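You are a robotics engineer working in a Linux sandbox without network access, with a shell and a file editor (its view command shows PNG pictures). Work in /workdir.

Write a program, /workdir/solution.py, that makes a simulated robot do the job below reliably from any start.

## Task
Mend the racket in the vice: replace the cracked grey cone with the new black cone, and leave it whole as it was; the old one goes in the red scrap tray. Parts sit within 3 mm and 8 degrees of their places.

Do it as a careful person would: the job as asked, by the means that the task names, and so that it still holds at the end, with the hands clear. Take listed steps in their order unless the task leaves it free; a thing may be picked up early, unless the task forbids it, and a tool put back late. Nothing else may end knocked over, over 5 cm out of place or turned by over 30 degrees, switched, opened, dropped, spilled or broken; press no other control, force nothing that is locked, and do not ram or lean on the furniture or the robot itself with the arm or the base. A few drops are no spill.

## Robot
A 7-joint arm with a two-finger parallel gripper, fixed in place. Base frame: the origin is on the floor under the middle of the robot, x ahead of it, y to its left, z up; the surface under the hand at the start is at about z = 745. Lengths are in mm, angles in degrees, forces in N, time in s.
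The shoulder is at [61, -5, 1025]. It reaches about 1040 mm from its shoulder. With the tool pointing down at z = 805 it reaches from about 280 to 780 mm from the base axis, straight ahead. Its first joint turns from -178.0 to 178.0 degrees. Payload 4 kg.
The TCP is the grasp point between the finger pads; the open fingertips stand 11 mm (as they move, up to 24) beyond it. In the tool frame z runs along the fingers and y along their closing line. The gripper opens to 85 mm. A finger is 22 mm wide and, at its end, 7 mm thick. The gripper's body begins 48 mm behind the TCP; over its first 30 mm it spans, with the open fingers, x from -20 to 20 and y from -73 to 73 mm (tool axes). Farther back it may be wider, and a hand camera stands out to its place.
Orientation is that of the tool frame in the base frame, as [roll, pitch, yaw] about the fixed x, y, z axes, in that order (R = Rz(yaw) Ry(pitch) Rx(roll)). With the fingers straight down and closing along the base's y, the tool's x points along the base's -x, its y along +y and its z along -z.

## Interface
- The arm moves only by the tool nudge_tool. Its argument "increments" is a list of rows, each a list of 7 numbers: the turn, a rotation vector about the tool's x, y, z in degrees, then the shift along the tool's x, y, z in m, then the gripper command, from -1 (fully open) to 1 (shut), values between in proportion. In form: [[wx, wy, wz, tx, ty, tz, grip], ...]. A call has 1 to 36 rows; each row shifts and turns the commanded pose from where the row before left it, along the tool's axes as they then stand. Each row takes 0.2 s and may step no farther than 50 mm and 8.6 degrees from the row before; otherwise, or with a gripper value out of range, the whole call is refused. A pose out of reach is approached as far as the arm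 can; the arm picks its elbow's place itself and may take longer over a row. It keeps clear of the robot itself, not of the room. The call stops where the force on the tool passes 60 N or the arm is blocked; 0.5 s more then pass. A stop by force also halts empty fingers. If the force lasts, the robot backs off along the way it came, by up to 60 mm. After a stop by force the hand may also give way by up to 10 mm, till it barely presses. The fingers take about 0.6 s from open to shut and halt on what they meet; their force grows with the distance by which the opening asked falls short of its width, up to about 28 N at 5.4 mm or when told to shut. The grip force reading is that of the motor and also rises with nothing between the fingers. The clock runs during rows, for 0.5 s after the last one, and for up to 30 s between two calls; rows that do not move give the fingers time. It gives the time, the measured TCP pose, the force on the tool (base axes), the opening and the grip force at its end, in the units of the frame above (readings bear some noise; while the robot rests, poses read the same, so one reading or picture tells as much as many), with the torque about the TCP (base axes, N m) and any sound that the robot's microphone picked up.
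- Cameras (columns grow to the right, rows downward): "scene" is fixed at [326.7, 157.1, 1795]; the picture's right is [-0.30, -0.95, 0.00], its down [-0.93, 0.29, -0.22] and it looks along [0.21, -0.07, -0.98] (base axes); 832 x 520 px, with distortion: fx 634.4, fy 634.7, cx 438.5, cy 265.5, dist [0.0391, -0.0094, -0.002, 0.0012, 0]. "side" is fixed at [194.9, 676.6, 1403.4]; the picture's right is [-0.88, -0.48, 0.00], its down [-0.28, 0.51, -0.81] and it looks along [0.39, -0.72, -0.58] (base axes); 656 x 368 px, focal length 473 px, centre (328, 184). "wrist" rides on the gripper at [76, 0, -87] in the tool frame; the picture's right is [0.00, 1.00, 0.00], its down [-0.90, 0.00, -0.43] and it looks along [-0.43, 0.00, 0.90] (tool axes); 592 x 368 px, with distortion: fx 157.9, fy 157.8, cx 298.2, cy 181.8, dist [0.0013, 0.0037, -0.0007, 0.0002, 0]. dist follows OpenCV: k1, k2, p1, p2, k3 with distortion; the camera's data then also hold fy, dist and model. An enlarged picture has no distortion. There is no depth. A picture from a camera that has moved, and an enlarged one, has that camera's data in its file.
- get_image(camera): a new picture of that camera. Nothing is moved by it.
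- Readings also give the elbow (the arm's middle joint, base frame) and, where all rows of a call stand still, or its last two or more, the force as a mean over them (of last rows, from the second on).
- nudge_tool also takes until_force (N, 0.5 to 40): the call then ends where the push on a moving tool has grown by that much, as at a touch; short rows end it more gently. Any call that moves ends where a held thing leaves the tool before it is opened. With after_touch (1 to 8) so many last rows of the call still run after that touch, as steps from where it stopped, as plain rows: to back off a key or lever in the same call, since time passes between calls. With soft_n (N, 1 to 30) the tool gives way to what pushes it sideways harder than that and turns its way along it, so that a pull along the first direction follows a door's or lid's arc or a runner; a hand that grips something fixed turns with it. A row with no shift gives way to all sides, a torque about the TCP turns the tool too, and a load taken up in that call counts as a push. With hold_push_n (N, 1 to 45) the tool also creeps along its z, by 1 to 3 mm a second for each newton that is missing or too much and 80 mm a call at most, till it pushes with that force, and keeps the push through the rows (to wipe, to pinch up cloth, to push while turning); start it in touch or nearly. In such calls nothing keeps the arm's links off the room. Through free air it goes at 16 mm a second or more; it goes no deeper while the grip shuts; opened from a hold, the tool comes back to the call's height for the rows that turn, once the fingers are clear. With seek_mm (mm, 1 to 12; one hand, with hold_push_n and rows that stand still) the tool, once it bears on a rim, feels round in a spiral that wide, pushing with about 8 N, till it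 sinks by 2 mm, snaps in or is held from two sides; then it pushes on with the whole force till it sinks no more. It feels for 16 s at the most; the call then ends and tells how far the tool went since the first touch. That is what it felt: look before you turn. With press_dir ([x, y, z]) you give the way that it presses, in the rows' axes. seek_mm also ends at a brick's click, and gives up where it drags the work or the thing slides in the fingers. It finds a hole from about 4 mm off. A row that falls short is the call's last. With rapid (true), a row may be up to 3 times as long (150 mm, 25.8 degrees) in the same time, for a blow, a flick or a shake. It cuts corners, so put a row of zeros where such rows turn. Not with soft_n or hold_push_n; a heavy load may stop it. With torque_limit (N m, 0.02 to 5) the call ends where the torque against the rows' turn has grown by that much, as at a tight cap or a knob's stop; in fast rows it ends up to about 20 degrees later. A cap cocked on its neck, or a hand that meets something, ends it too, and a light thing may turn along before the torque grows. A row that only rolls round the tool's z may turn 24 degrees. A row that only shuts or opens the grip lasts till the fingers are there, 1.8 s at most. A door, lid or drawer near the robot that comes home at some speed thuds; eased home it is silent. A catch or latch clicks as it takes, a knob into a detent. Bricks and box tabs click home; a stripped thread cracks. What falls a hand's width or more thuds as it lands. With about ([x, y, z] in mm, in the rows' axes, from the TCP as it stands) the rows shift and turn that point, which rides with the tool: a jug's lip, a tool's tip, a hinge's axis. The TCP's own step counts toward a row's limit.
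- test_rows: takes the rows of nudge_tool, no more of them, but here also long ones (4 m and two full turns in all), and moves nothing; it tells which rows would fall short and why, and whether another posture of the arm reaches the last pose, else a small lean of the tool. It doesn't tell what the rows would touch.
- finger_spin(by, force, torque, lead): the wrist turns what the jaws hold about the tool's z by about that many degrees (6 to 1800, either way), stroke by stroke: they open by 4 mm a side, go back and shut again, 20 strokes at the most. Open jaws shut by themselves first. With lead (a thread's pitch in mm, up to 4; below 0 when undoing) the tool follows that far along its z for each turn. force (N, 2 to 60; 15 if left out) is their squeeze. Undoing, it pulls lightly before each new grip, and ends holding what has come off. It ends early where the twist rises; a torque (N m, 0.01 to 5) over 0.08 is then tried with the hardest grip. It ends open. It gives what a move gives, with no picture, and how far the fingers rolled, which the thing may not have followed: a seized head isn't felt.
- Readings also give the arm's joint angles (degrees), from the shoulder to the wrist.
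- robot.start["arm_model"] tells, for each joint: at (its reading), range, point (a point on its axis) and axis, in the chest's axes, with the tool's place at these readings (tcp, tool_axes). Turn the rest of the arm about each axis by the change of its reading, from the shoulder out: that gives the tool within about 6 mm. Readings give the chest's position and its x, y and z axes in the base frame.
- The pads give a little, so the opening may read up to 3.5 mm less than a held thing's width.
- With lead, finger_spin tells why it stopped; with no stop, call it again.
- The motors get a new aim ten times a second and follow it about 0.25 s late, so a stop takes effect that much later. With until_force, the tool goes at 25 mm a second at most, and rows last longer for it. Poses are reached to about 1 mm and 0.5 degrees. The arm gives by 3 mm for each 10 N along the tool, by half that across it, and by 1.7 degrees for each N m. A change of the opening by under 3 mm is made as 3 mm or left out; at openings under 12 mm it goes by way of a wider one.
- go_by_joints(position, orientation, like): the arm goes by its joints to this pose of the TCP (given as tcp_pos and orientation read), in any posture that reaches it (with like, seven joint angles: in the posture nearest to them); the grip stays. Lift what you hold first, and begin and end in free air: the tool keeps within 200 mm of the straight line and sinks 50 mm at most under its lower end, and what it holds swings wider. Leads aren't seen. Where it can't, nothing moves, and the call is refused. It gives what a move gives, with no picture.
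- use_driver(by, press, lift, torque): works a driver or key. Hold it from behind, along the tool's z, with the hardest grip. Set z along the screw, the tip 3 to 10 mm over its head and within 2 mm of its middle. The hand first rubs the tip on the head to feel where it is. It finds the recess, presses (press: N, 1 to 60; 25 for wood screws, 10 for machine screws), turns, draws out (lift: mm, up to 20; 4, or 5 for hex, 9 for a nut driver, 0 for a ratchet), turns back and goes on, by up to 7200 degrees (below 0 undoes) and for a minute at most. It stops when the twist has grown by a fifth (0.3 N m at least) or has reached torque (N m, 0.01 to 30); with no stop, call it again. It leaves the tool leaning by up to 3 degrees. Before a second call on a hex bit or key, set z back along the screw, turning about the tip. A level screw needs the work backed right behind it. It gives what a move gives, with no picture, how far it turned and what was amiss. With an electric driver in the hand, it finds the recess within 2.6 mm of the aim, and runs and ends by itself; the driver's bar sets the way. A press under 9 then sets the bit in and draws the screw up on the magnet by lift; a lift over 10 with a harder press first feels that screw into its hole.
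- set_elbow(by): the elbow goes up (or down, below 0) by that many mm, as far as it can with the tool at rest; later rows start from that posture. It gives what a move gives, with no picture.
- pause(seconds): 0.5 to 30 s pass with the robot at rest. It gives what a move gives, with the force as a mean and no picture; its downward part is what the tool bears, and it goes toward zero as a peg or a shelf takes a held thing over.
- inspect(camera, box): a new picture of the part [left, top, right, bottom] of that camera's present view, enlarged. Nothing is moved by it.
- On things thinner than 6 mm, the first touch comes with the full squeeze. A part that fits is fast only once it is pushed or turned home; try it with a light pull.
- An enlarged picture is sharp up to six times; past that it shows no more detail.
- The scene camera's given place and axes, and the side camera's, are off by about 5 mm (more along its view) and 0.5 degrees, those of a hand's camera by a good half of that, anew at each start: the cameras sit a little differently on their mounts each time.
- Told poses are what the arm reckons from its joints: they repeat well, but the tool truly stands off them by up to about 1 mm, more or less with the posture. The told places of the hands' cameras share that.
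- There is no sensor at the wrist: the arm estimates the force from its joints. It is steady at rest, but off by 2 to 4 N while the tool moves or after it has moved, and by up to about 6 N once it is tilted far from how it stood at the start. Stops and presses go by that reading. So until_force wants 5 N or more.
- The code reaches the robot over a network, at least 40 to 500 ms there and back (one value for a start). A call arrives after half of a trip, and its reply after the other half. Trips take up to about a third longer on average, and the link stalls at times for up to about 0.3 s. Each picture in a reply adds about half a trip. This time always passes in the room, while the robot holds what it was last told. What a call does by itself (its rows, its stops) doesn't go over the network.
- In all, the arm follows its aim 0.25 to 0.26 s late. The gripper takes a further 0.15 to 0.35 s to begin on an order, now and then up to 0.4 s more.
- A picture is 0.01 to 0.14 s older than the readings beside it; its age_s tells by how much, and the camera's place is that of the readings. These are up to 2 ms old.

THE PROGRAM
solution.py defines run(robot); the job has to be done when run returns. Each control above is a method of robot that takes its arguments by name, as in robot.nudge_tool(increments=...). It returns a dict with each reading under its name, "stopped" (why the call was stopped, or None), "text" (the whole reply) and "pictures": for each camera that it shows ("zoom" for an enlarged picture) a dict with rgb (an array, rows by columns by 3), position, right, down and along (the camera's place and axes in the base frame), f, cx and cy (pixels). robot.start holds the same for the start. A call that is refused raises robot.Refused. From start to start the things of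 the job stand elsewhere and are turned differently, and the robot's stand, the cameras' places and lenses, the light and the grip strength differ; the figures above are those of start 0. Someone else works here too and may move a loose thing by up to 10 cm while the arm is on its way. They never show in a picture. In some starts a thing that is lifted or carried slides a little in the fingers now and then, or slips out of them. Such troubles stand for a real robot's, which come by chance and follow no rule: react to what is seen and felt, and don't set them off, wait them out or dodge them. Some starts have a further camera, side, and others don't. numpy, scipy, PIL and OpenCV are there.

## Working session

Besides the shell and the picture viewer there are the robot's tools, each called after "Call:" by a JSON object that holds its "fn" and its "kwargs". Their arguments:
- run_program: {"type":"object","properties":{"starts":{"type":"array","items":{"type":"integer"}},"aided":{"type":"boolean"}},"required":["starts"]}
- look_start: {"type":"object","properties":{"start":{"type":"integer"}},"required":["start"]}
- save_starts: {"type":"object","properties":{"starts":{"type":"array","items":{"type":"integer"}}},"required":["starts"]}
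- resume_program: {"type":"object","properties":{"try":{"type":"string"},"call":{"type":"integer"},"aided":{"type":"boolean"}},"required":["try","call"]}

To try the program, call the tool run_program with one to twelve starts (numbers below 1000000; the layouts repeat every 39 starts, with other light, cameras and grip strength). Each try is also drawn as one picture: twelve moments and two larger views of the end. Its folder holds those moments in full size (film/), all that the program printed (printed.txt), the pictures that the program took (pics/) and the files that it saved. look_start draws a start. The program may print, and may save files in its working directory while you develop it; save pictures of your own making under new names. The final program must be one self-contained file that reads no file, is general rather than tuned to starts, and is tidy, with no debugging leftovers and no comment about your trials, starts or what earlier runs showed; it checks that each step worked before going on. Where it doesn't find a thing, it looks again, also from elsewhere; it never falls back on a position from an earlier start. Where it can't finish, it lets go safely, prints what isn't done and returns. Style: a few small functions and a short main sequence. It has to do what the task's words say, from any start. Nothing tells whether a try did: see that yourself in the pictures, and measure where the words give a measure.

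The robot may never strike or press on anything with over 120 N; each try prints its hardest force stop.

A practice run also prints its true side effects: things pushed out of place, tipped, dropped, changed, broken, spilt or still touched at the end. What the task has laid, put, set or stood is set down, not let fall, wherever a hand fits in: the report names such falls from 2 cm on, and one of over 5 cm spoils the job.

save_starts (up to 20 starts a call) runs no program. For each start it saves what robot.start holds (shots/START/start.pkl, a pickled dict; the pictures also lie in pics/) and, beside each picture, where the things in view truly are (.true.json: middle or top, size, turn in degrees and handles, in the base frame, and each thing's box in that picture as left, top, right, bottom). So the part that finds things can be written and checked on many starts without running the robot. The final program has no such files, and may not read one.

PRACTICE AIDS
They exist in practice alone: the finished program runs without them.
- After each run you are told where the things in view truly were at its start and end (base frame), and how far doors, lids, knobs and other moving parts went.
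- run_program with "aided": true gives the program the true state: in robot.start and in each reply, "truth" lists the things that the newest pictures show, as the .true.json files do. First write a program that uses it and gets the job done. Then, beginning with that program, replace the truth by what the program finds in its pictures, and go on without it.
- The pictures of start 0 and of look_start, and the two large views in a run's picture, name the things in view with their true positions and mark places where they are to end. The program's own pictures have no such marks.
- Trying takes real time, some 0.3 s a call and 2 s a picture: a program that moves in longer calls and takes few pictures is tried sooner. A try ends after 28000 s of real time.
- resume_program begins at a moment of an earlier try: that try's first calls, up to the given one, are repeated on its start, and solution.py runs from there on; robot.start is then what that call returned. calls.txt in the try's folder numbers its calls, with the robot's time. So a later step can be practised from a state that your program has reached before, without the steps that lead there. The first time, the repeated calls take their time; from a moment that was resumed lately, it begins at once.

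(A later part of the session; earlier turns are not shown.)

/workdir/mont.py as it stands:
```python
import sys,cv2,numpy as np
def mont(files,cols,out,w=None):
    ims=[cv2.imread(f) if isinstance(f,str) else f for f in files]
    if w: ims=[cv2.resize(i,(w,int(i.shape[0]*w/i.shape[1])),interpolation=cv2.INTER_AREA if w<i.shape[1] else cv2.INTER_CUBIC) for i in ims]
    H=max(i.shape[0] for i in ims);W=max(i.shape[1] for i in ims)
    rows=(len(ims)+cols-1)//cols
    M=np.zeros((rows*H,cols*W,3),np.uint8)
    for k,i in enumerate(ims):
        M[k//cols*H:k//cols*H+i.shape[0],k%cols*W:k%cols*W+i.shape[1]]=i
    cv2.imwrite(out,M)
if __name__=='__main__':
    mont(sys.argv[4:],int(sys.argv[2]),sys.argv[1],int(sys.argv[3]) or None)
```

View /workdir/v/m1.png

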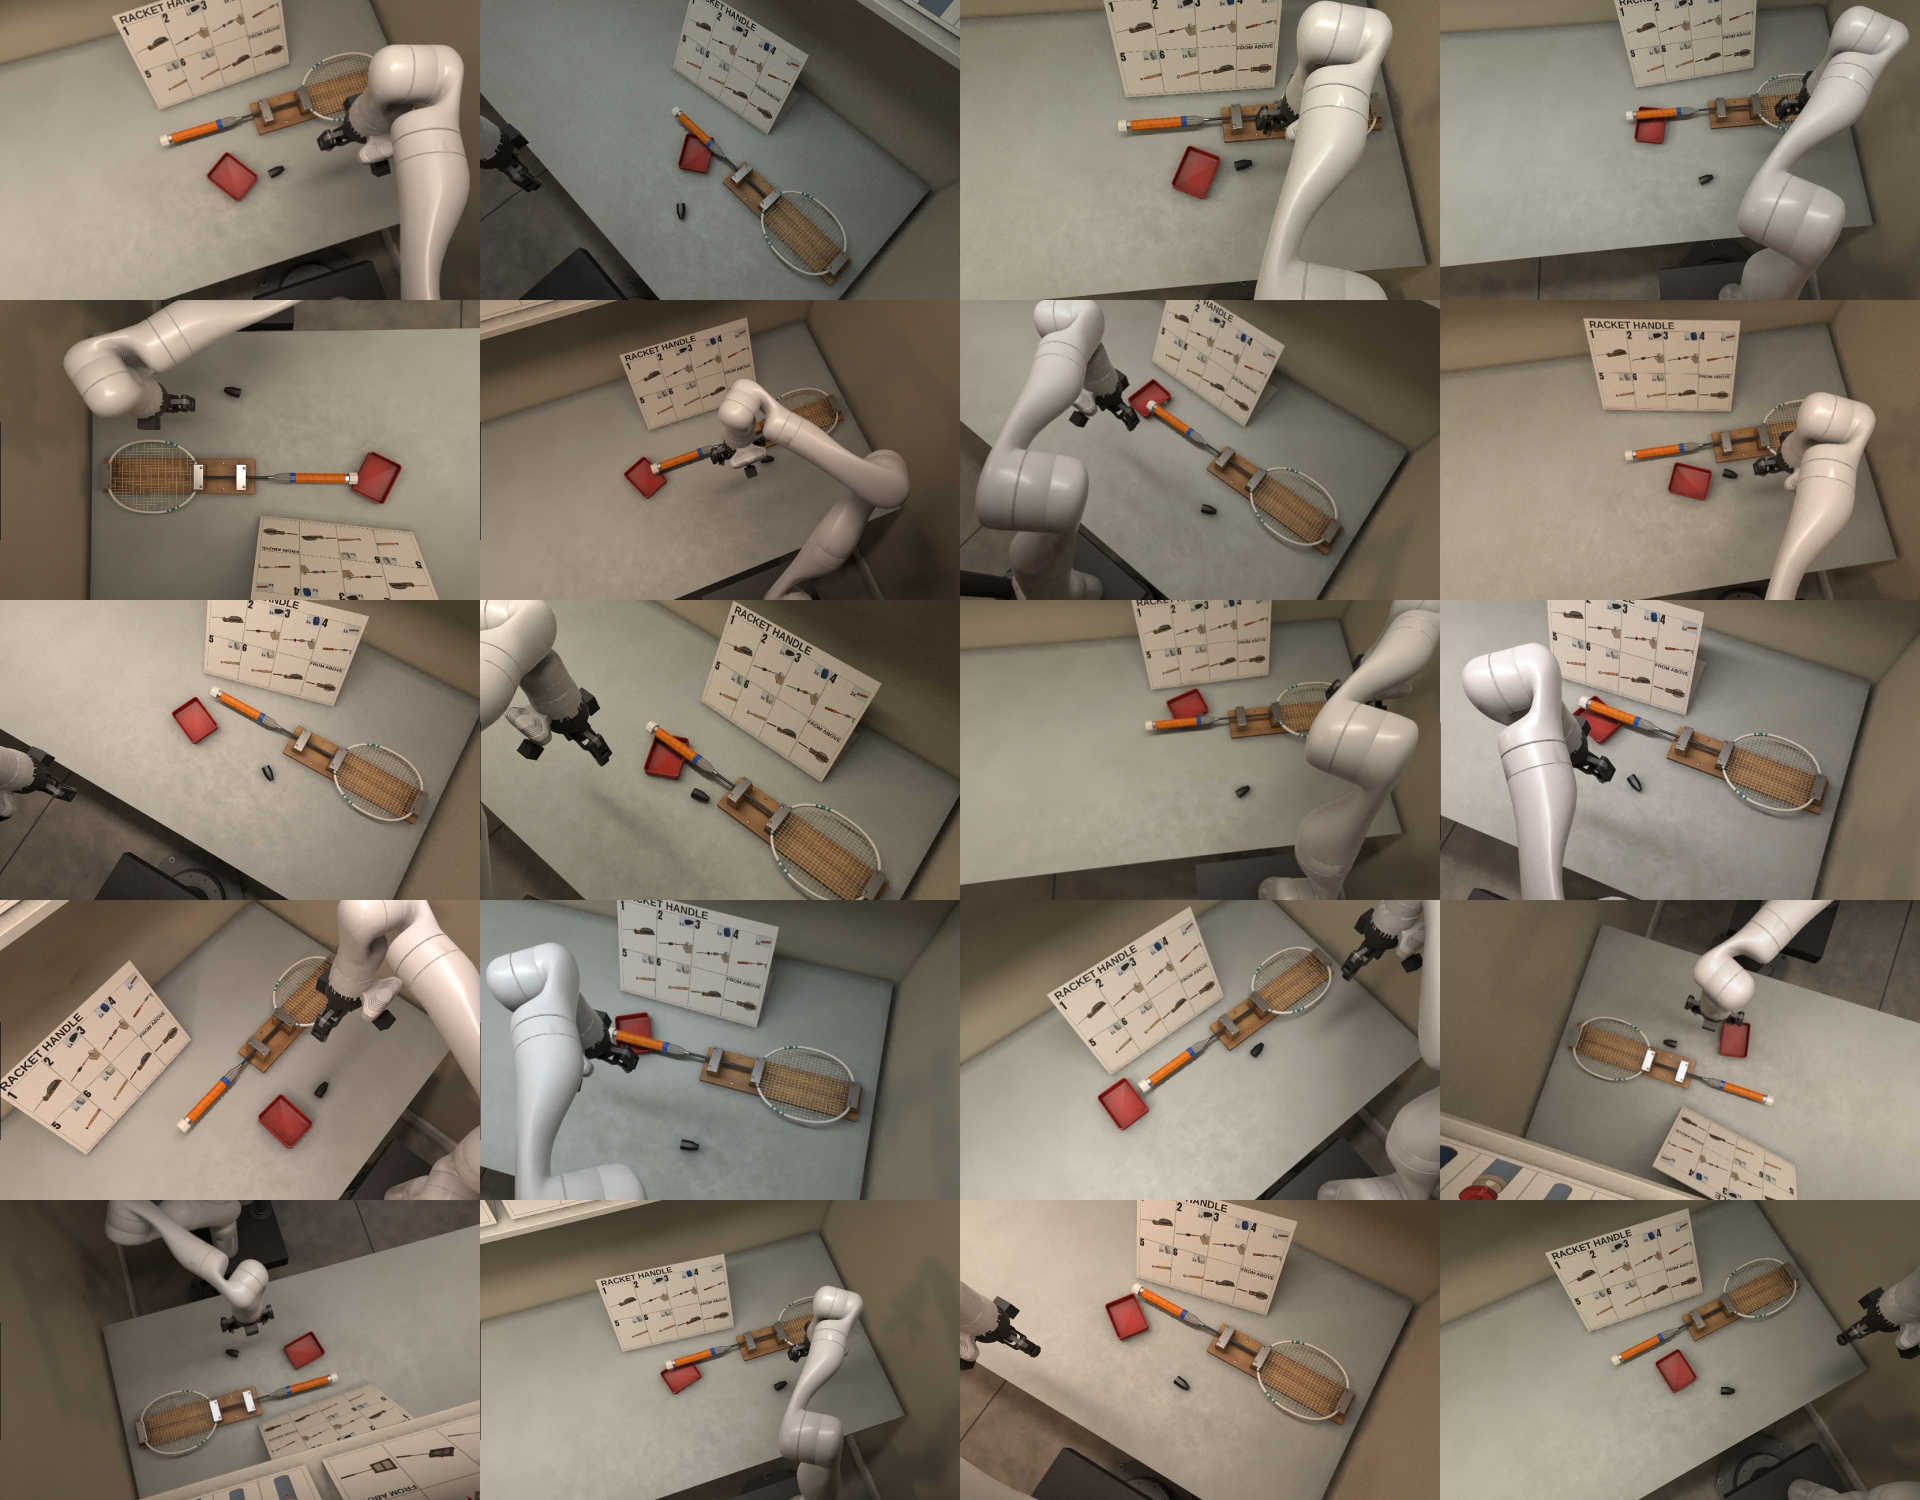

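View /workdir/v/m2.png

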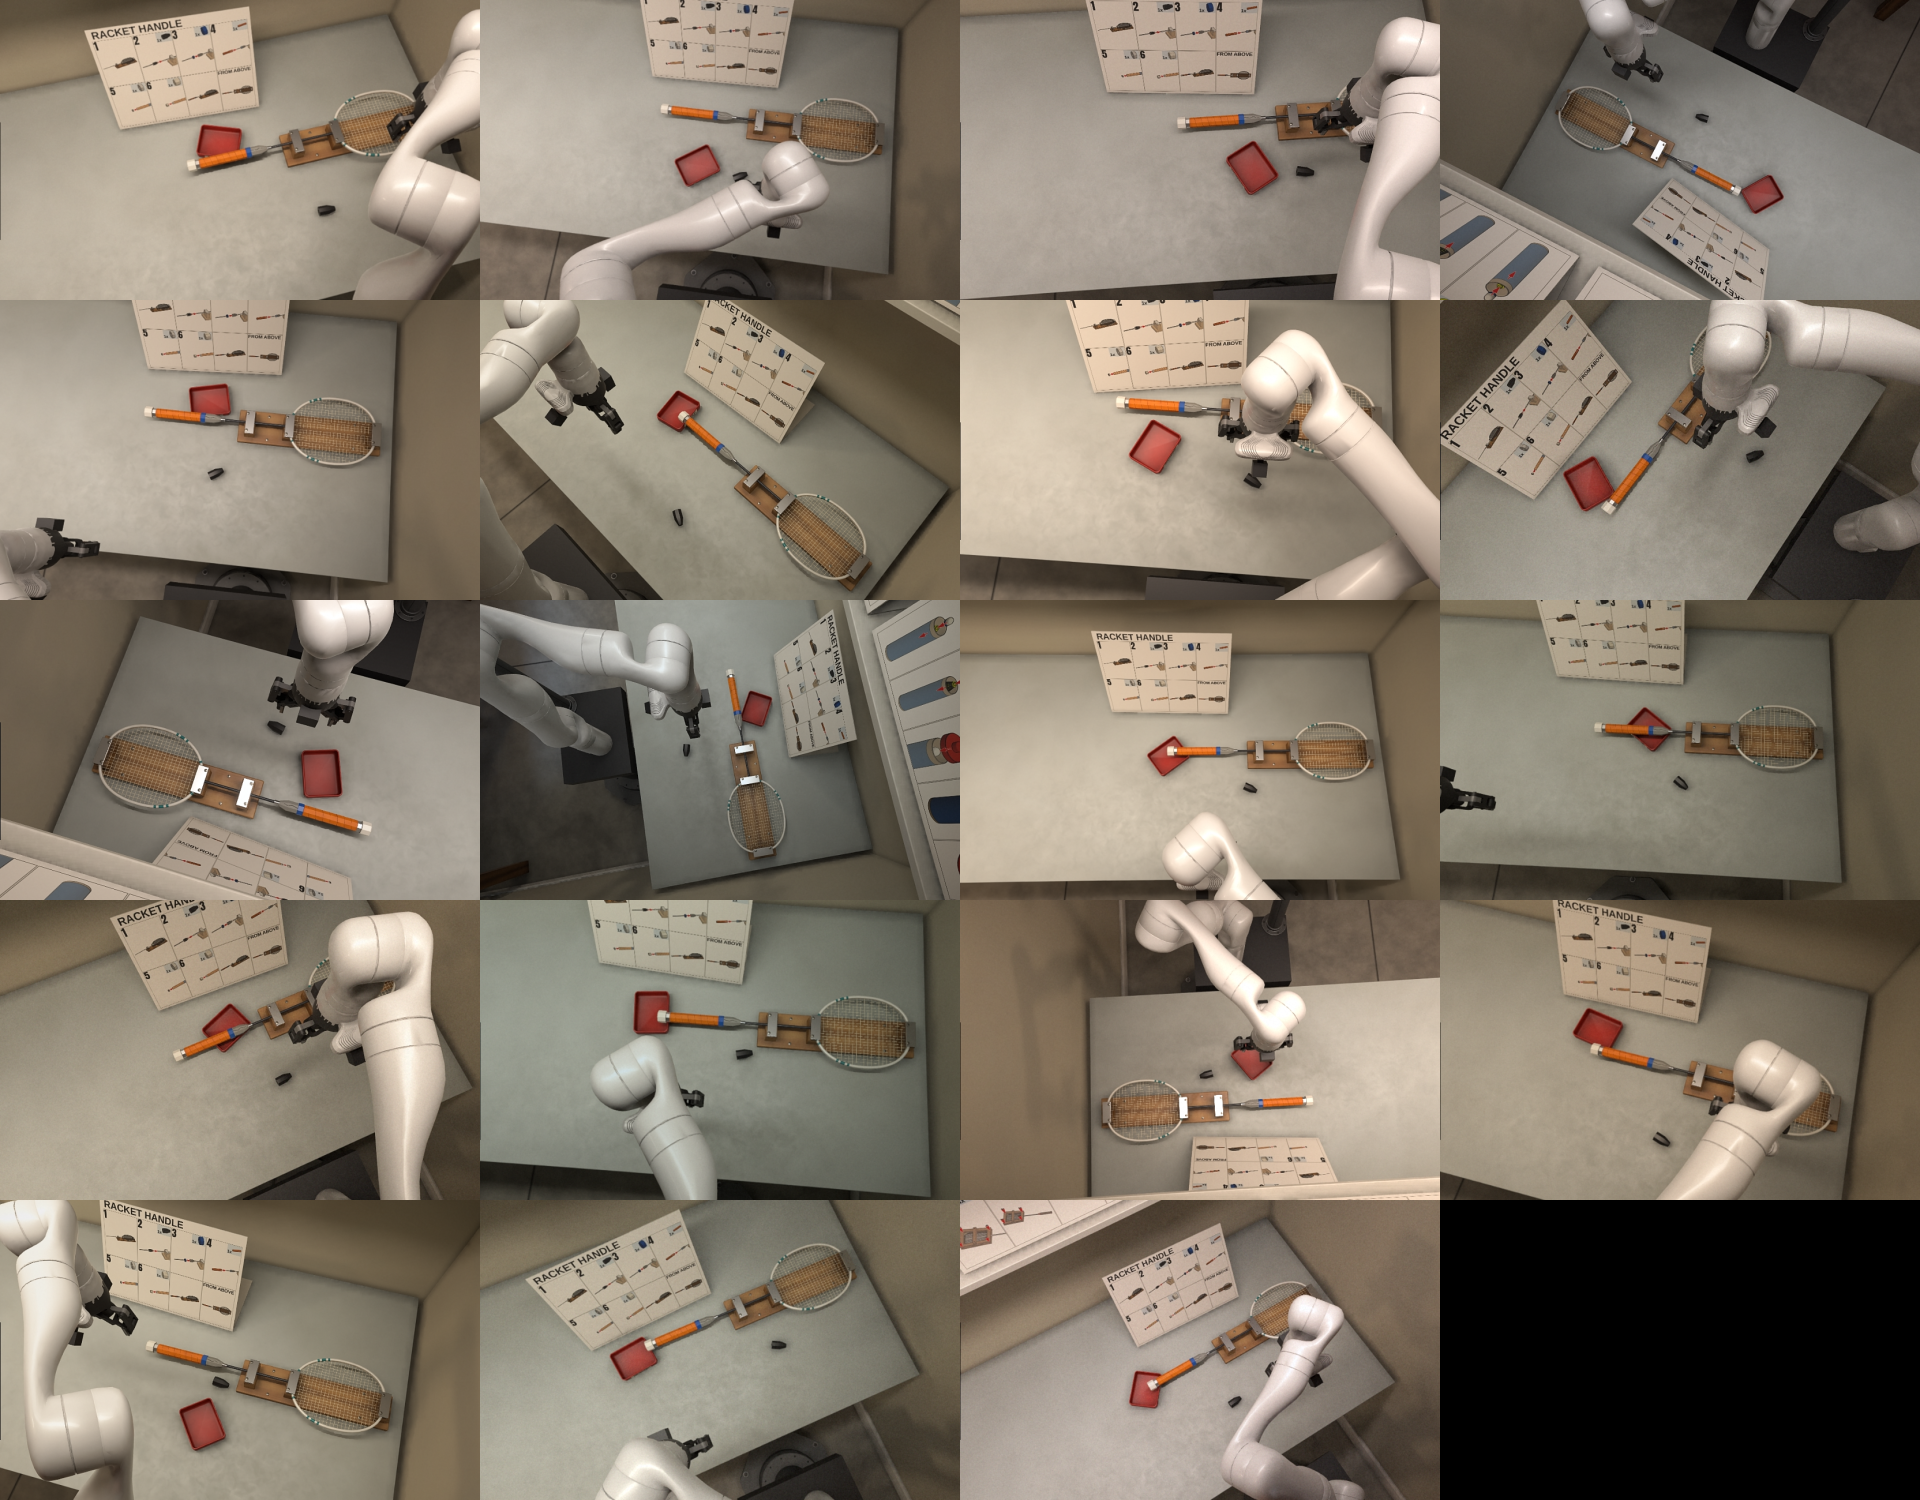

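```bash
cd /workdir; cat > solution.py <<'E'
import numpy as np, cv2
def run(robot):
    print(robot.start.keys())
    def ins(cam,box,name):
        r=robot.inspect(camera=cam,box=box)
        p=r['pictures']['zoom']
        print(name,{k:(v if k!='rgb' else v.shape) for k,v in p.items()}, r['text'])
        cv2.imwrite(name+'.png',p['rgb'][...,::-1])
    ins('scene',[190,0,350,100],'l1')
    ins('scene',[340,0,500,100],'l2')
    ins('scene',[230,90,390,190],'l3')
    ins('scene',[360,50,520,150],'l4')
    ins('scene',[265,190,395,270],'h1')
    ins('scene',[350,170,480,250],'h2')
    ins('scene',[440,270,520,320],'c1')
    ins('side',[30,50,270,270],'s1')
    ins('side',[170,190,370,320],'s2')
E
```

```text
(no output)
```

Call:
{"fn": "run_program", "kwargs": {"starts": [0], "aided": true}}

```text
start 0: the program ran to its end; ended at 3 s after 9 calls; force stops 0; side effects: none; picture: runs/004_start0/film.png
truly, at the start (base frame, mm): new black cone middle [477.0, 45.0, 758.0], turned 100.0 degrees; blue collar middle [646.0, 162.0, 804.0], turned -90.0 degrees; orange racket handle middle [646.0, 235.0, 804.0], turned 90.0 degrees; balance ring middle [646.0, 305.0, 804.0], turned -90.0 degrees; white butt cap middle [646.0, 321.0, 805.0], turned -90.0 degrees; cracked grey cone middle [646.0, 133.0, 804.0], turned -90.0 degrees; red scrap tray top [499.0, 171.0, 749.0], turned 34.0 degrees; red scrap tray middle [499.0, 171.0, 759.0], turned 34.0 degrees
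truly, at the end (base frame, mm): new black cone middle [477.0, 45.0, 758.0], turned 100.0 degrees; blue collar middle [646.0, 162.0, 804.0], turned -90.0 degrees; orange racket handle middle [646.0, 235.0, 804.0], turned 90.0 degrees; balance ring middle [646.0, 305.0, 804.0], turned -90.0 degrees; white butt cap middle [646.0, 321.0, 805.0], turned -90.0 degrees; cracked grey cone middle [646.0, 133.0, 804.0], turned -90.0 degrees; red scrap tray top [499.0, 171.0, 749.0], turned 34.0 degrees; red scrap tray middle [499.0, 171.0, 759.0], turned 34.0 degrees
)} 5.23 times; it has an f, cx and cy of its own
l2 {'position': array([ 326.7,  157.1, 1795. ]), 'right': array([-0.2969, -0.9549,  0.    ]), 'down': array([-0.9312,  0.2895, -0.2215]), 'along': array([ 0.2115, -0.0658, -0.9752]), 'f': 3312.9, 'cx': 512.3, 'cy': 1375.6, 'age_s': 0.055, 'rgb': (518, 832, 3)} 5.22 times; it has an f, cx and cy of its own
l3 {'position': array([ 326.7,  157.1, 1795. ]), 'right': array([-0.2969, -0.9549,  0.    ]), 'down': array([-0.9312,  0.2895, -0.2215]), 'along': array([ 0.2115, -0.0658, -0.9752]), 'f': 3301.0, 'cx': 1082.0, 'cy': 908.3, 'age_s': 0.06, 'rgb': (518, 832, 3)} 5.20 times; it has an f, cx and cy of its own
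l4 {'position': array([ 326.7,  157.1, 1795. ]), 'right': array([-0.2969, -0.9549,  0.    ]), 'down': array([-0.9312,  0.2895, -0.2215]), 'along': array([ 0.2115, -0.0658, -0.9752]), 'f': 3307.7, 'cx': 408.5, 'cy': 1116.9, 'age_s': 0.065, 'rgb': (518, 832, 3)} 5.21 times; it has an f, cx and cy of its own
h1 {'position': array([ 326.7,  157.1, 1795. ]), 'right': array([-0.2969, -0.9549,  0.    ]), 'down': array([-0.9312,  0.2895, -0.2215]), 'along': array([ 0.2115, -0.0658, -0.9752]), 'f': 4068.7, 'cx': 1110.5, 'cy': 486.1, 'age_s': 0.044, 'rgb': (518, 832, 3)} 6.41 times; it has an f, cx and cy of its own
h2 {'position': array([ 326.7,  157.1, 1795. ]), 'right': array([-0.2969, -0.9549,  0.    ]), 'down': array([-0.9312,  0.2895, -0.2215]), 'along': array([ 0.2115, -0.0658, -0.9752]), 'f': 4063.5, 'cx': 566.5, 'cy': 613.7, 'age_s': 0.042, 'rgb': (518, 832, 3)} 6.41 times; it has an f, cx and cy of its own
c1 {'position': array([ 326.7,  157.1, 1795. ]), 'right': array([-0.2969, -0.9549,  0.    ]), 'down': array([-0.9312,  0.2895, -0.2215]), 'along': array([ 0.2115, -0.0658, -0.9752]), 'f': 6574.4, 'cx': -13.9, 'cy': -46.7, 'age_s': 0.057, 'rgb': (518, 832, 3)} 10.36 times; it has an f, cx and cy of its own
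s1 {'position': array([ 194.9,  676.6, 1403.4]), 'right': array([-0.8797, -0.4756,  0.    ]), 'down': array([-0.2767,  0.5119, -0.8133]), 'along': array([ 0.3868, -0.7154, -0.5819]), 'f': 790.8, 'cx': 548.7, 'cy': 224.1, 'age_s': 0.054, 'rgb': (368, 656, 3)} 1.67 times; it has an f, cx and cy of its own
s2 {'position': array([ 194.9,  676.6, 1403.4]), 'right': array([-0.8797, -0.4756,  0.    ]), 'down': array([-0.2767,  0.5119, -0.8133]), 'along': array([ 0.3868, -0.7154, -0.5819]), 'f': 1338.3, 'cx': 492.2, 'cy': -17.0, 'age_s': 0.049, 'rgb': (368, 656, 3)} 2.83 times; it has an f, cx and cy of its own
```

```bash
cd /workdir; ls -R runs/004_start0 | head -60; head -c 600 runs/004_start0/printed.txt; cd runs/004_start0; python3 ../../mont.py ../../v/a.png 2 0 l1.png l2.png l3.png l4.png;  python3 ../../mont.py ../../v/b.png 2 0 h1.png h2.png c1.png s2.png
```

```text
runs/004_start0:
c1.png
calls.txt
film
film.png
h1.png
h2.png
l1.png
l2.png
l3.png
l4.png
pics
printed.txt
s1.png
s2.png
solution.py

runs/004_start0/film:
00_0s.png
01_0s.png
02_0s.png
03_0s.png
04_0s.png
05_0s.png
06_3s.png
07_3s.png
08_3s.png
09_3s.png
10_3s.png
11_3s.png

runs/004_start0/pics:
000_scene.json
000_scene.png
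000_side.json
000_side.png
000_wrist.json
000_wrist.png
001_zoom.json
001_zoom.png
002_zoom.json
002_zoom.png
003_zoom.json
003_zoom.png
004_zoom.json
004_zoom.png
005_zoom.json
005_zoom.png
006_zoom.json
006_zoom.png
007_zoom.json
007_zoom.png
008_zoom.json
008_zoom.png
009_zoom.json
009_zoom.png
dict_keys(['stopped', 'text', 'clock', 'tcp_pos', 'orientation', 'wrist_force', 'ft_torque', 'opening', 'gripper_force', 'joint angles', 'elbow', 'chest position', 'chest axes', 'truth', 'pictures', 'arm_model'])
l1 {'position': array([ 326.7,  157.1, 1795. ]), 'right': array([-0.2969, -0.9549,  0.    ]), 'down': array([-0.9312,  0.2895, -0.2215]), 'along': array([ 0.2115, -0.0658, -0.9752]), 'f': 3320.4, 'cx': 1291.3, 'cy': 1375.7, 'age_s': 0.057, 'rgb': (518, 832, 3)} 5.23 times; it has an f, cx and cy of its own
l2 {'position': array([ 326.7,  157.1, 1795. ]), 'right': array([-0.2969, -0.95
```

View /workdir/v/a.png

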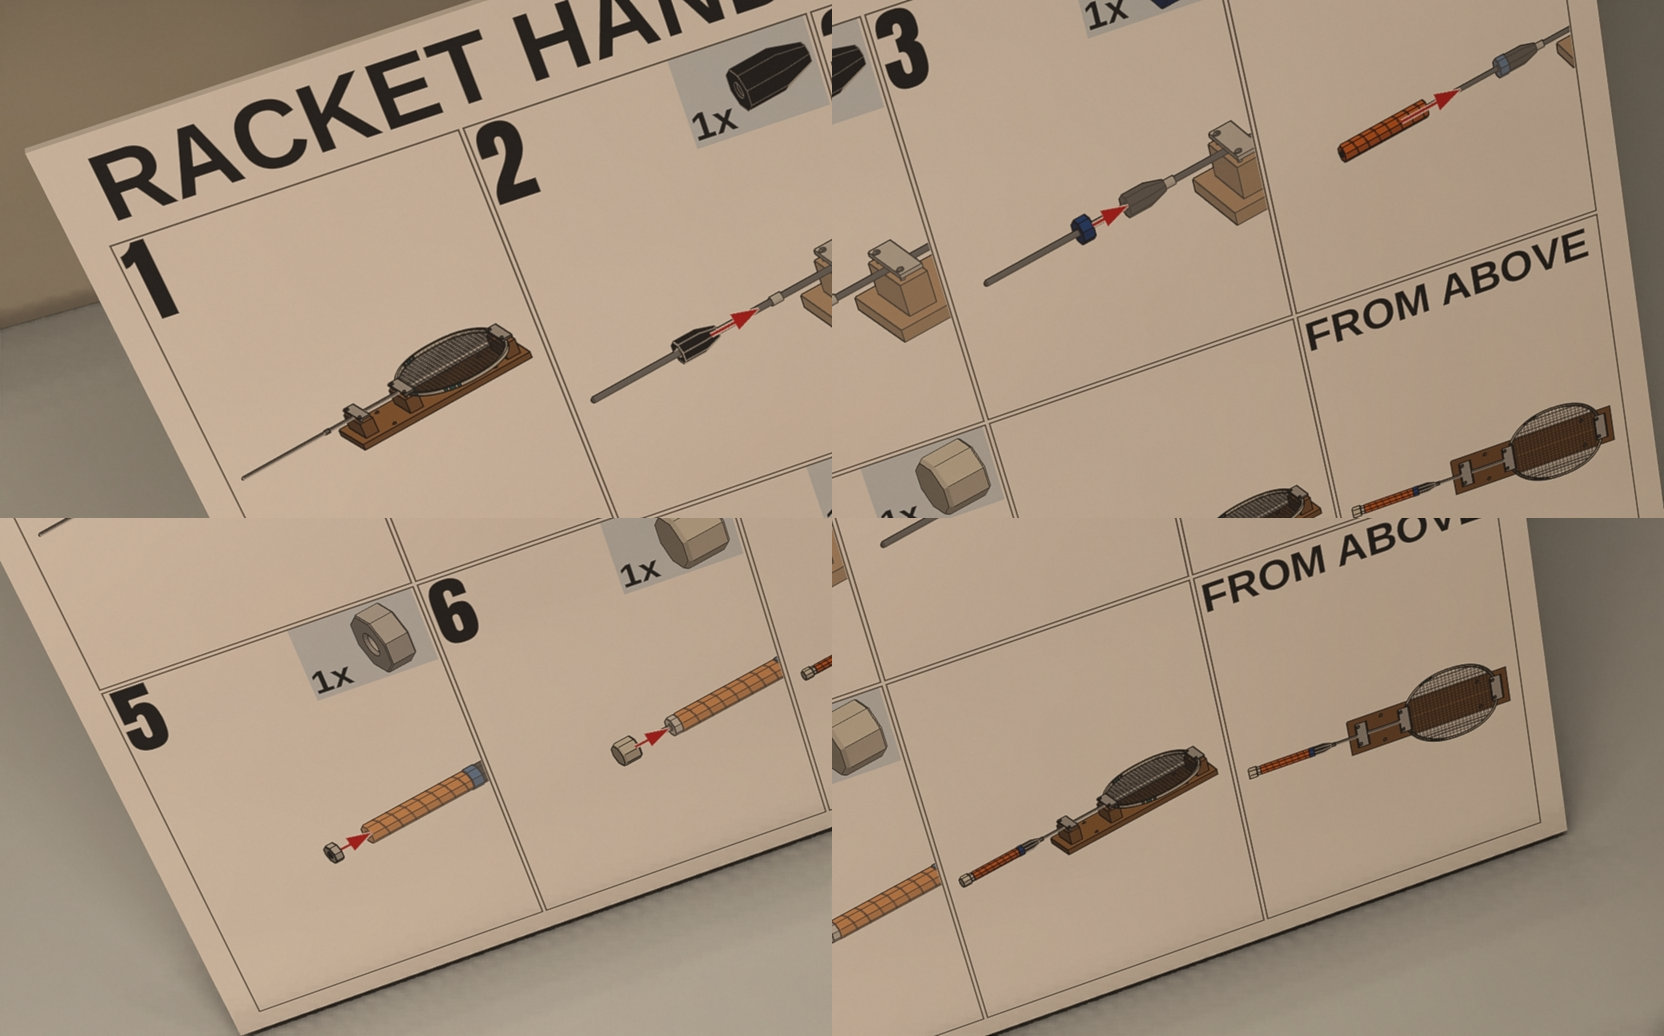

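View /workdir/v/b.png

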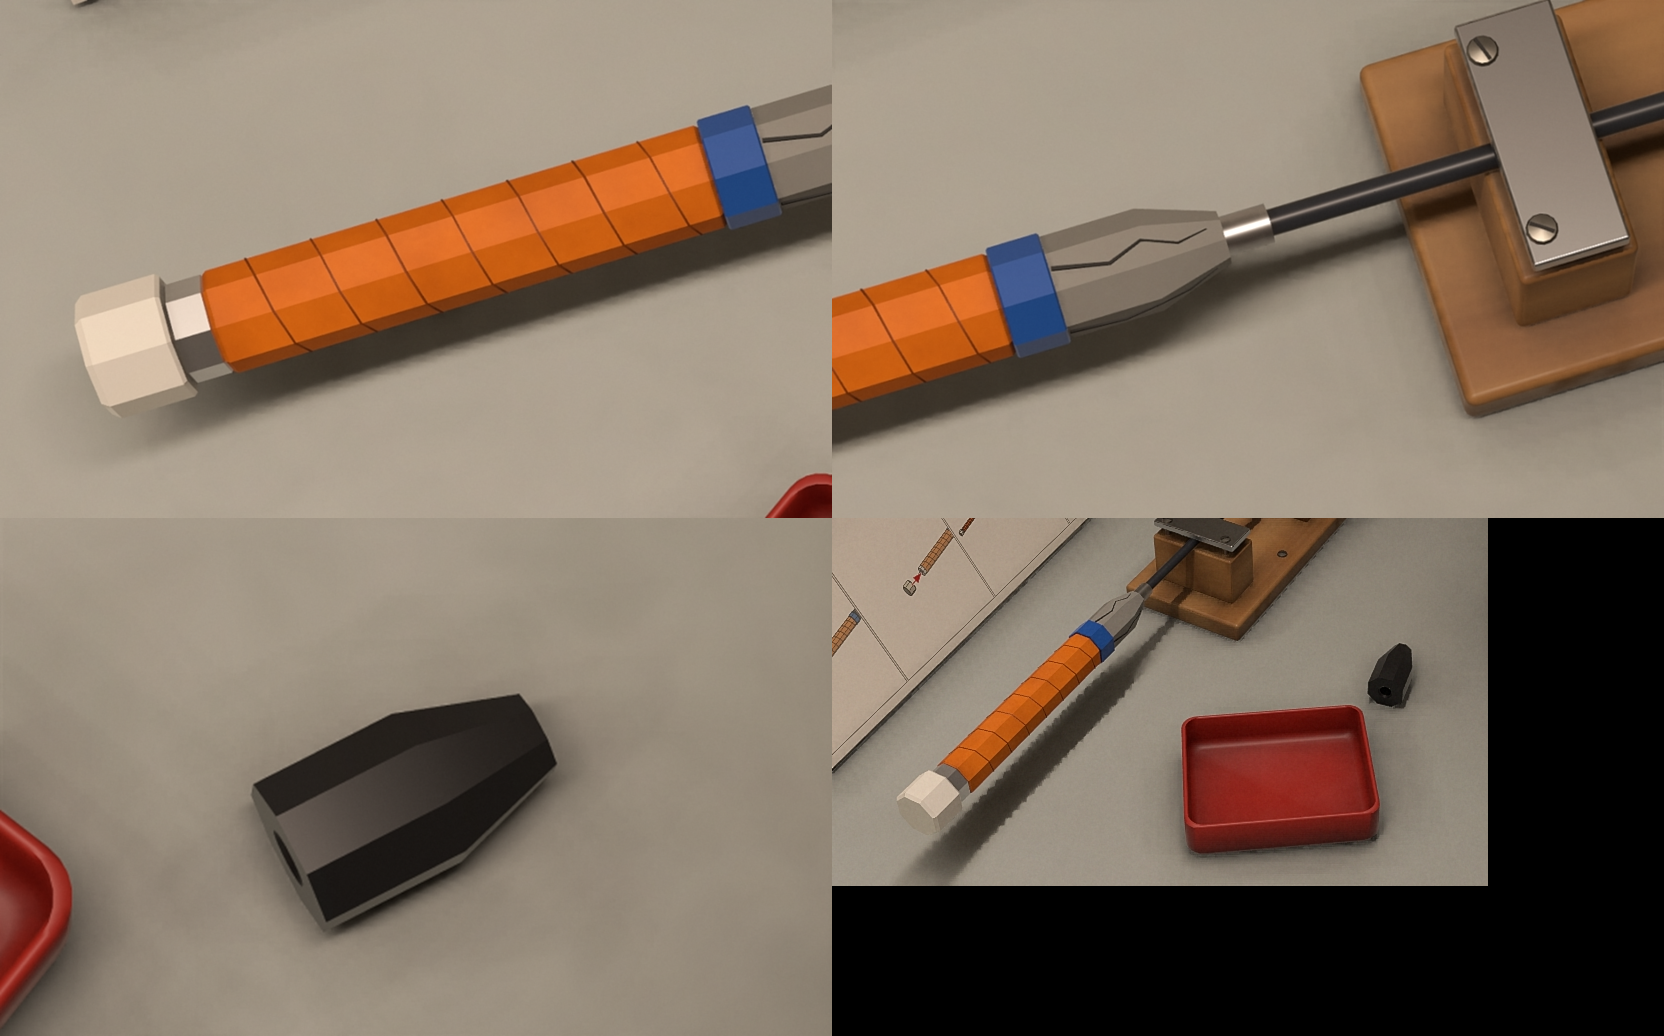

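```bash
cd /workdir; cat > lib0.py <<'E'
import numpy as np, cv2, pickle, time
from scipy.spatial.transform import Rotation as Rot
np.set_printoptions(precision=2,suppress=True,linewidth=200)
def down(yaw): return Rot.from_euler('xyz',[180,0,yaw],degrees=True).as_matrix()
class Arm:
    def __init__(s,robot):
        s.r=robot; s.st=robot.start; s.g=-1.0; s.n=0
    @property
    def p(s): return np.array(s.st['tcp_pos'],float)
    @property
    def R(s): return Rot.from_euler('xyz',s.st['orientation'],degrees=True).as_matrix()
    def log(s,tag):
        t=s.st
        print(f"{tag:12s} t={t['clock']:.1f} p={s.p} o={t['orientation']} F={t['wrist_force']} T={t['ft_torque']} op={t['opening']} gf={t['gripper_force']} stop={t['stopped']} pics={list(t.get('pictures',{}))}", [l for l in t['text'].split('\n') if not l.startswith(('clock','tcp_pos','orient','wrist_f','ft_t','opening','gripper_f','joint','elbow','chest'))])
    def move(s,p=None,R=None,step=30,turn=8,tag='move',still=0,**kw):
        p0,R0=s.p,s.R
        p=p0 if p is None else np.array(p,float); R=R0 if R is None else R
        rv=Rot.from_matrix(R0.T@R).as_rotvec()
        n=int(max(1,np.ceil(np.linalg.norm(p-p0)/step),np.ceil(np.degrees(np.linalg.norm(rv))/turn)))
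        rows=[];Rk=R0
        for k in range(n):
            rows.append([*np.degrees(rv/n),*(Rk.T@(p-p0)/n/1000),s.g]); Rk=Rk@Rot.from_rotvec(rv/n).as_matrix()
        rows+=[[0]*6+[s.g]]*still
        rows=[[float(x) for x in r] for r in rows]
        for i in range(0,len(rows),36):
            s.st=s.r.nudge_tool(increments=rows[i:i+36],**kw)
            if s.st['stopped']: break
        s.log(tag); print('     err',s.p-p, np.degrees(Rot.from_matrix(s.R@R.T).as_rotvec()))
    def grip(s,mm):
        s.g=float(np.clip(1-2*mm/85,-1,1))
        s.st=s.r.nudge_tool(increments=[[0]*6+[s.g]]*3); s.log('grip%g'%mm)
    def shot(s,name,cam='wrist',box=None):
        r=s.r.inspect(camera=cam,box=box) if box else s.r.get_image(camera=cam)
        p=list(r['pictures'].values())[0]
        cv2.imwrite(name+'.png',p['rgb'][...,::-1])
        pickle.dump(dict(pic=p,p=s.p,R=s.R,truth=r.get('truth'),opening=s.st['opening']),open(name+'.pkl','wb'))
        return r
def truth(r):
    t=r['truth']; t=t['things'] if isinstance(t,dict) else t
    return {x['name']:x for x in t if 'centre' in x}
E
cat lib0.py > solution.py; cat >> solution.py <<'E'
def run(robot):
    a=Arm(robot); T=truth(robot.start)
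    cap=np.array(T['white butt cap']['centre'])
    R=down(-90)
    t0=time.time()
    a.st=robot.go_by_joints(position=[float(cap[0])-60,float(cap[1]),950],orientation=[180,0,-90],like=[15,30,0,80,0,70,-105]); a.log('joints'); print(a.st['joint angles'],time.time()-t0)
    a.grip(50)
    a.move(cap+[0,0,100],R); print(time.time()-t0)
    a.shot('w0')
    a.move(cap+[0,0,50],R)
    a.shot('w1')
    a.move(cap+[0,2,10],R,step=10)
    a.move(cap+[0,2,10],R,step=10)
    a.shot('w2')
    a.grip(0)
    a.shot('w3')
    p=a.p
    for k in range(1,9):
        a.move(p+[0,2*k,0],R,step=1,still=2)
    a.move(p+[0,40,0],R,step=5,still=2)
    r=a.shot('w4'); print(r['truth'])
    a.shot('w5',box=[200,130,400,254])
    a.shot('s1','side',box=[130,230,270,330])
    print(a.st['text'], time.time()-t0)
E
```

```text
(no output)
```

Call:
{"fn": "run_program", "kwargs": {"starts": [0], "aided": true}}

```text
start 0: the program ran to its end; ended at 32 s after 23 calls; force stops 0; side effects: rk butt is still touched; picture: runs/005_start0/film.png
truly, at the start (base frame, mm): new black cone middle [477.0, 45.0, 758.0], turned 100.0 degrees; blue collar middle [646.0, 162.0, 804.0], turned -90.0 degrees; orange racket handle middle [646.0, 235.0, 804.0], turned 90.0 degrees; balance ring middle [646.0, 305.0, 804.0], turned -90.0 degrees; white butt cap middle [646.0, 321.0, 805.0], turned -90.0 degrees; cracked grey cone middle [646.0, 133.0, 804.0], turned -90.0 degrees; red scrap tray top [499.0, 171.0, 749.0], turned 34.0 degrees; red scrap tray middle [499.0, 171.0, 759.0], turned 34.0 degrees
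truly, at the end (base frame, mm): new black cone middle [477.0, 45.0, 758.0], turned 100.0 degrees; blue collar middle [646.0, 162.0, 804.0], turned -90.0 degrees; orange racket handle middle [646.0, 235.0, 804.0], turned 90.0 degrees; balance ring middle [646.0, 305.0, 804.0], turned -90.0 degrees; white butt cap middle [646.0, 361.0, 805.0], turned 10.0 degrees; cracked grey cone middle [646.0, 133.0, 804.0], turned -90.0 degrees; red scrap tray top [499.0, 171.0, 749.0], turned 34.0 degrees; red scrap tray middle [499.0, 171.0, 759.0], turned 34.0 degrees; handle leaflet middle [870.0, 118.0, 878.0], turned -87.0 degrees
=30.0 gf=27.8 stop=None pics=[] ['mean force: [0.4, 0.19, -0.02]']
     err [-0.4  0.   0.7] [-0.1  0.1 -0.1]
move         t=26.4 p=[646.4 336.4 814.4] o=[179.9, -0.1, -90.1] F=[-0.2, 0.3, 0.1] T=[-0.12, 0.14, -0.2] op=30.0 gf=27.7 stop=None pics=[] ['mean force: [-0.15, 0.22, 0.18]']
     err [ 0.2 -0.2 -0.7] [-0.1  0.1 -0.1]
move         t=28.2 p=[645.5 339.2 815.2] o=[-179.7, 0.0, -89.8] F=[-0.2, 0.1, 0.9] T=[-0.12, 0.12, -0.17] op=30.0 gf=27.2 stop=None pics=[] ['mean force: [-0.21, 0.04, 0.56]']
     err [-0.7  0.6  0.1] [ 0.  -0.3  0.2]
move         t=30.4 p=[646.3 362.6 815. ] o=[-179.7, 0.0, -89.8] F=[-0.2, 0.5, -0.1] T=[-0.2, 0.04, -0.01] op=30.0 gf=27.4 stop=None pics=[] ['mean force: [-0.1, 0.56, -0.07]']
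     err [ 0.1  0.  -0.1] [ 0.  -0.3  0.2]
[{'name': 'new black cone', 'centre': [477.0, 45.0, 758.0], 'size': [25.0, 25.0, 45.0], 'yaw': 100.0, 'tilt': 90, 'foot_top_z': [745.0, 770.0]}, {'name': 'blue collar', 'centre': [646.0, 162.0, 804.0], 'size': [27.0, 27.0, 14.0], 'yaw': -90.0, 'tilt': 90, 'foot_top_z': [791.0, 818.0]}, {'name': 'orange racket handle', 'centre': [646.0, 235.0, 804.0], 'size': [25.0, 25.0, 130.0], 'yaw': 90.0, 'tilt': 90, 'foot_top_z': [792.0, 817.0]}, {'name': 'balance ring', 'centre': [646.0, 305.0, 804.0], 'size': [24.0, 24.0, 10.0], 'yaw': -90.0, 'tilt': 90, 'foot_top_z': [792.0, 816.0]}, {'name': 'white butt cap', 'centre': [646.0, 361.0, 805.0], 'size': [30.0, 30.0, 22.0], 'yaw': 11.0, 'tilt': 90, 'foot_top_z': [790.0, 820.0]}, {'name': 'cracked grey cone', 'centre': [646.0, 133.0, 804.0], 'size': [25.0, 25.0, 45.0], 'yaw': -90.0, 'tilt': 90, 'foot_top_z': [792.0, 817.0]}, {'name': 'red scrap tray', 'top': [499.0, 171.0, 749.0], 'size': [114.0, 89.0], 'yaw': 34.0}, {'name': 'red scrap tray', 'centre': [499.0, 171.0, 759.0], 'size': [120.0, 95.0, 28.0], 'yaw': 34.0, 'tilt': 0, 'foot_top_z': [745.0, 773.0]}, {'name': 'handle leaflet', 'centre': [870.0, 118.0, 878.0], 'size': [420.0, 193.0, 265.0], 'yaw': -87.0, 'tilt': 0, 'foot_top_z': [745.0, 1010.0]}]
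clock: 30.4
tcp_pos: [646.3, 362.6, 815.0]
orientation: [-179.7, 0.0, -89.8]
wrist_force: [-0.2, 0.5, -0.1]
mean force: [-0.1, 0.56, -0.07]
ft_torque: [-0.2, 0.04, -0.01]
opening: 30.0
gripper_force: 27.4
joint angles: [35.7, 65.5, 14.1, 38.8, -13.1, 76.5, -116.5]
elbow: [374.9, 219.0, 1197.8]
joints allow a turn about the tool's z of: [60.0, -310.0]
chest position: [-0.2, 0.2, 1024.8]
chest axes: [[1.0, 0.0, 0.0], [0.0, 1.0, 0.0], [0.0, 0.0, 1.0]] 30.784014225006104
```

```bash
cd /workdir/runs/005_start0; cut -c1-230 printed.txt | head -32; python3 ../../mont.py ../../v/a.png 3 0 w0.png w1.png w2.png w4.png w5.png s1.png
```

```text
joints       t=3.2 p=[585.9 321.9 948.9] o=[-179.9, 0.0, -90.1] F=[-0.5, 1.0, -0.9] T=[-0.11, 0.08, -0.13] op=85.3 gf=0.1 stop=None pics=[] []
[37.4, 46.9, 14.6, 53.7, -10.7, 80.4, -115.6] 2.406228542327881
grip50       t=4.9 p=[585.9 321.1 949.9] o=[-179.8, 0.1, -90.1] F=[-0.5, 0.5, -0.1] T=[-0.03, 0.07, -0.1] op=50.0 gf=0.0 stop=None pics=[] ['mean force: [-0.46, 0.74, -0.36]']
move         t=6.3 p=[645.9 321.1 905. ] o=[179.9, -0.1, -90.1] F=[0.0, 0.3, 1.7] T=[-0.36, -0.02, -0.17] op=50.5 gf=0.1 stop=None pics=[] []
     err [-0.1  0.1  0. ] [-0.1  0.1 -0.1]
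4.653016805648804
move         t=7.8 p=[645.9 321.1 855.5] o=[-180.0, 0.0, -90.1] F=[-0.7, 0.4, 1.2] T=[-0.24, -0.07, 0.0] op=50.0 gf=0.0 stop=None pics=[] []
     err [-0.1  0.1  0.5] [-0.  -0.  -0.1]
move         t=9.9 p=[645.6 323.  814.2] o=[180.0, -0.1, -89.6] F=[-0.6, -0.2, 0.8] T=[-0.19, -0.09, -0.1] op=50.0 gf=0.1 stop=None pics=[] []
     err [-0.4  0.  -0.8] [-0.1 -0.   0.4]
move         t=10.8 p=[646.7 322.4 815.3] o=[180.0, -0.1, -90.1] F=[-0.7, -0.1, 0.1] T=[-0.18, -0.17, -0.02] op=50.5 gf=0.1 stop=None pics=[] []
     err [ 0.7 -0.6  0.3] [-0.1  0.  -0.1]
grip0        t=12.9 p=[646.2 322.6 815.1] o=[179.9, -0.1, -90.1] F=[-2.4, -2.1, 0.8] T=[-0.15, -0.19, 0.02] op=29.7 gf=27.3 stop=None pics=[] ['mean force: [-1.87, -1.21, 0.57]']
move         t=14.8 p=[646.2 322.5 815.1] o=[179.9, 0.0, -90.1] F=[-3.5, -3.0, 1.2] T=[-0.31, -0.13, 0.03] op=30.0 gf=27.9 stop=None pics=[] ['mean force: [-3.39, -2.87, 1.14]']
     err [ 0.  -2.1  0. ] [ 0.   0.1 -0.1]
move         t=17.0 p=[646.2 322.6 815.1] o=[179.9, -0.1, -90.2] F=[-6.0, -8.4, 2.5] T=[-0.24, -0.16, 0.09] op=30.0 gf=27.7 stop=None pics=[] ['mean force: [-6.04, -8.23, 2.52]']
     err [ 0. -4.  0.] [-0.1  0.1 -0.2]
move         t=19.3 p=[646.4 334.8 815.2] o=[-179.9, 0.3, -89.6] F=[-0.9, 0.0, -0.1] T=[-0.11, -0.04, -0.05] op=30.0 gf=28.1 stop=None pics=[] ['mean force: [-0.77, -0.07, 0.01]', 'heard: pop']
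     err [0.2 6.2 0.1] [ 0.3 -0.1  0.4]
move         t=21.4 p=[646.1 330.6 815.4] o=[-179.9, 0.3, -90.1] F=[0.0, 0.6, -0.3] T=[-0.19, 0.24, -0.08] op=30.0 gf=27.2 stop=None pics=[] ['mean force: [-0.03, 0.54, -0.32]']
     err [-0.1  0.   0.3] [ 0.3 -0.1 -0.1]
move         t=23.2 p=[646.5 332.8 814.7] o=[179.9, -0.1, -90.1] F=[0.4, -0.1, -0.2] T=[-0.04, 0.25, -0.15] op=30.0 gf=27.3 stop=None pics=[] ['mean force: [0.39, -0.06, -0.06]']
     err [ 0.3  0.2 -0.4] [-0.1  0.1 -0.1]
move         t=24.7 p=[645.8 334.6 815.8] o=[179.9, -0.1, -90.1] F=[0.4, 0.2, 0.0] T=[-0.06, 0.27, -0.24] op=30.0 gf=27.8 stop=None pics=[] ['mean force: [0.4, 0.19, -0.02]']
     err [-0.4  0.   0.7] [-0.1  0.1 -0.1]
move         t=26.4 p=[646.4 336.4 814.4] o=[179.9, -0.1, -90.1] F=[-0.2, 0.3, 0.1] T=[-0.12, 0.14, -0.2] op=30.0 gf=27.7 stop=None pics=[] ['mean force: [-0.15, 0.22, 0.18]']
     err [ 0.2 -0.2 -0.7] [-0.1  0.1 -0.1]
move         t=28.2 p=[645.5 339.2 815.2] o=[-179.7, 0.0, -89.8] F=[-0.2, 0.1, 0.9] T=[-0.12, 0.12, -0.17] op=30.0 gf=27.2 stop=None pics=[] ['mean force: [-0.21, 0.04, 0.56]']
     err [-0.7  0.6  0.1] [ 0.  -0.3  0.2]
move         t=30.4 p=[646.3 362.6 815. ] o=[-179.7, 0.0, -89.8] F=[-0.2, 0.5, -0.1] T=[-0.2, 0.04, -0.01] op=30.0 gf=27.4 stop=None pics=[] ['mean force: [-0.1, 0.56, -0.07]']
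     err [ 0.1  0.  -0.1] [ 0.  -0.3  0.2]
[{'name': 'new black cone', 'centre': [477.0, 45.0, 758.0], 'size': [25.0, 25.0, 45.0], 'yaw': 100.0, 'tilt': 90, 'foot_top_z': [745.0, 770.0]}, {'name': 'blue collar', 'centre': [646.0, 162.0, 804.0], 'size': [27.0, 27.0, 14.0], 
```

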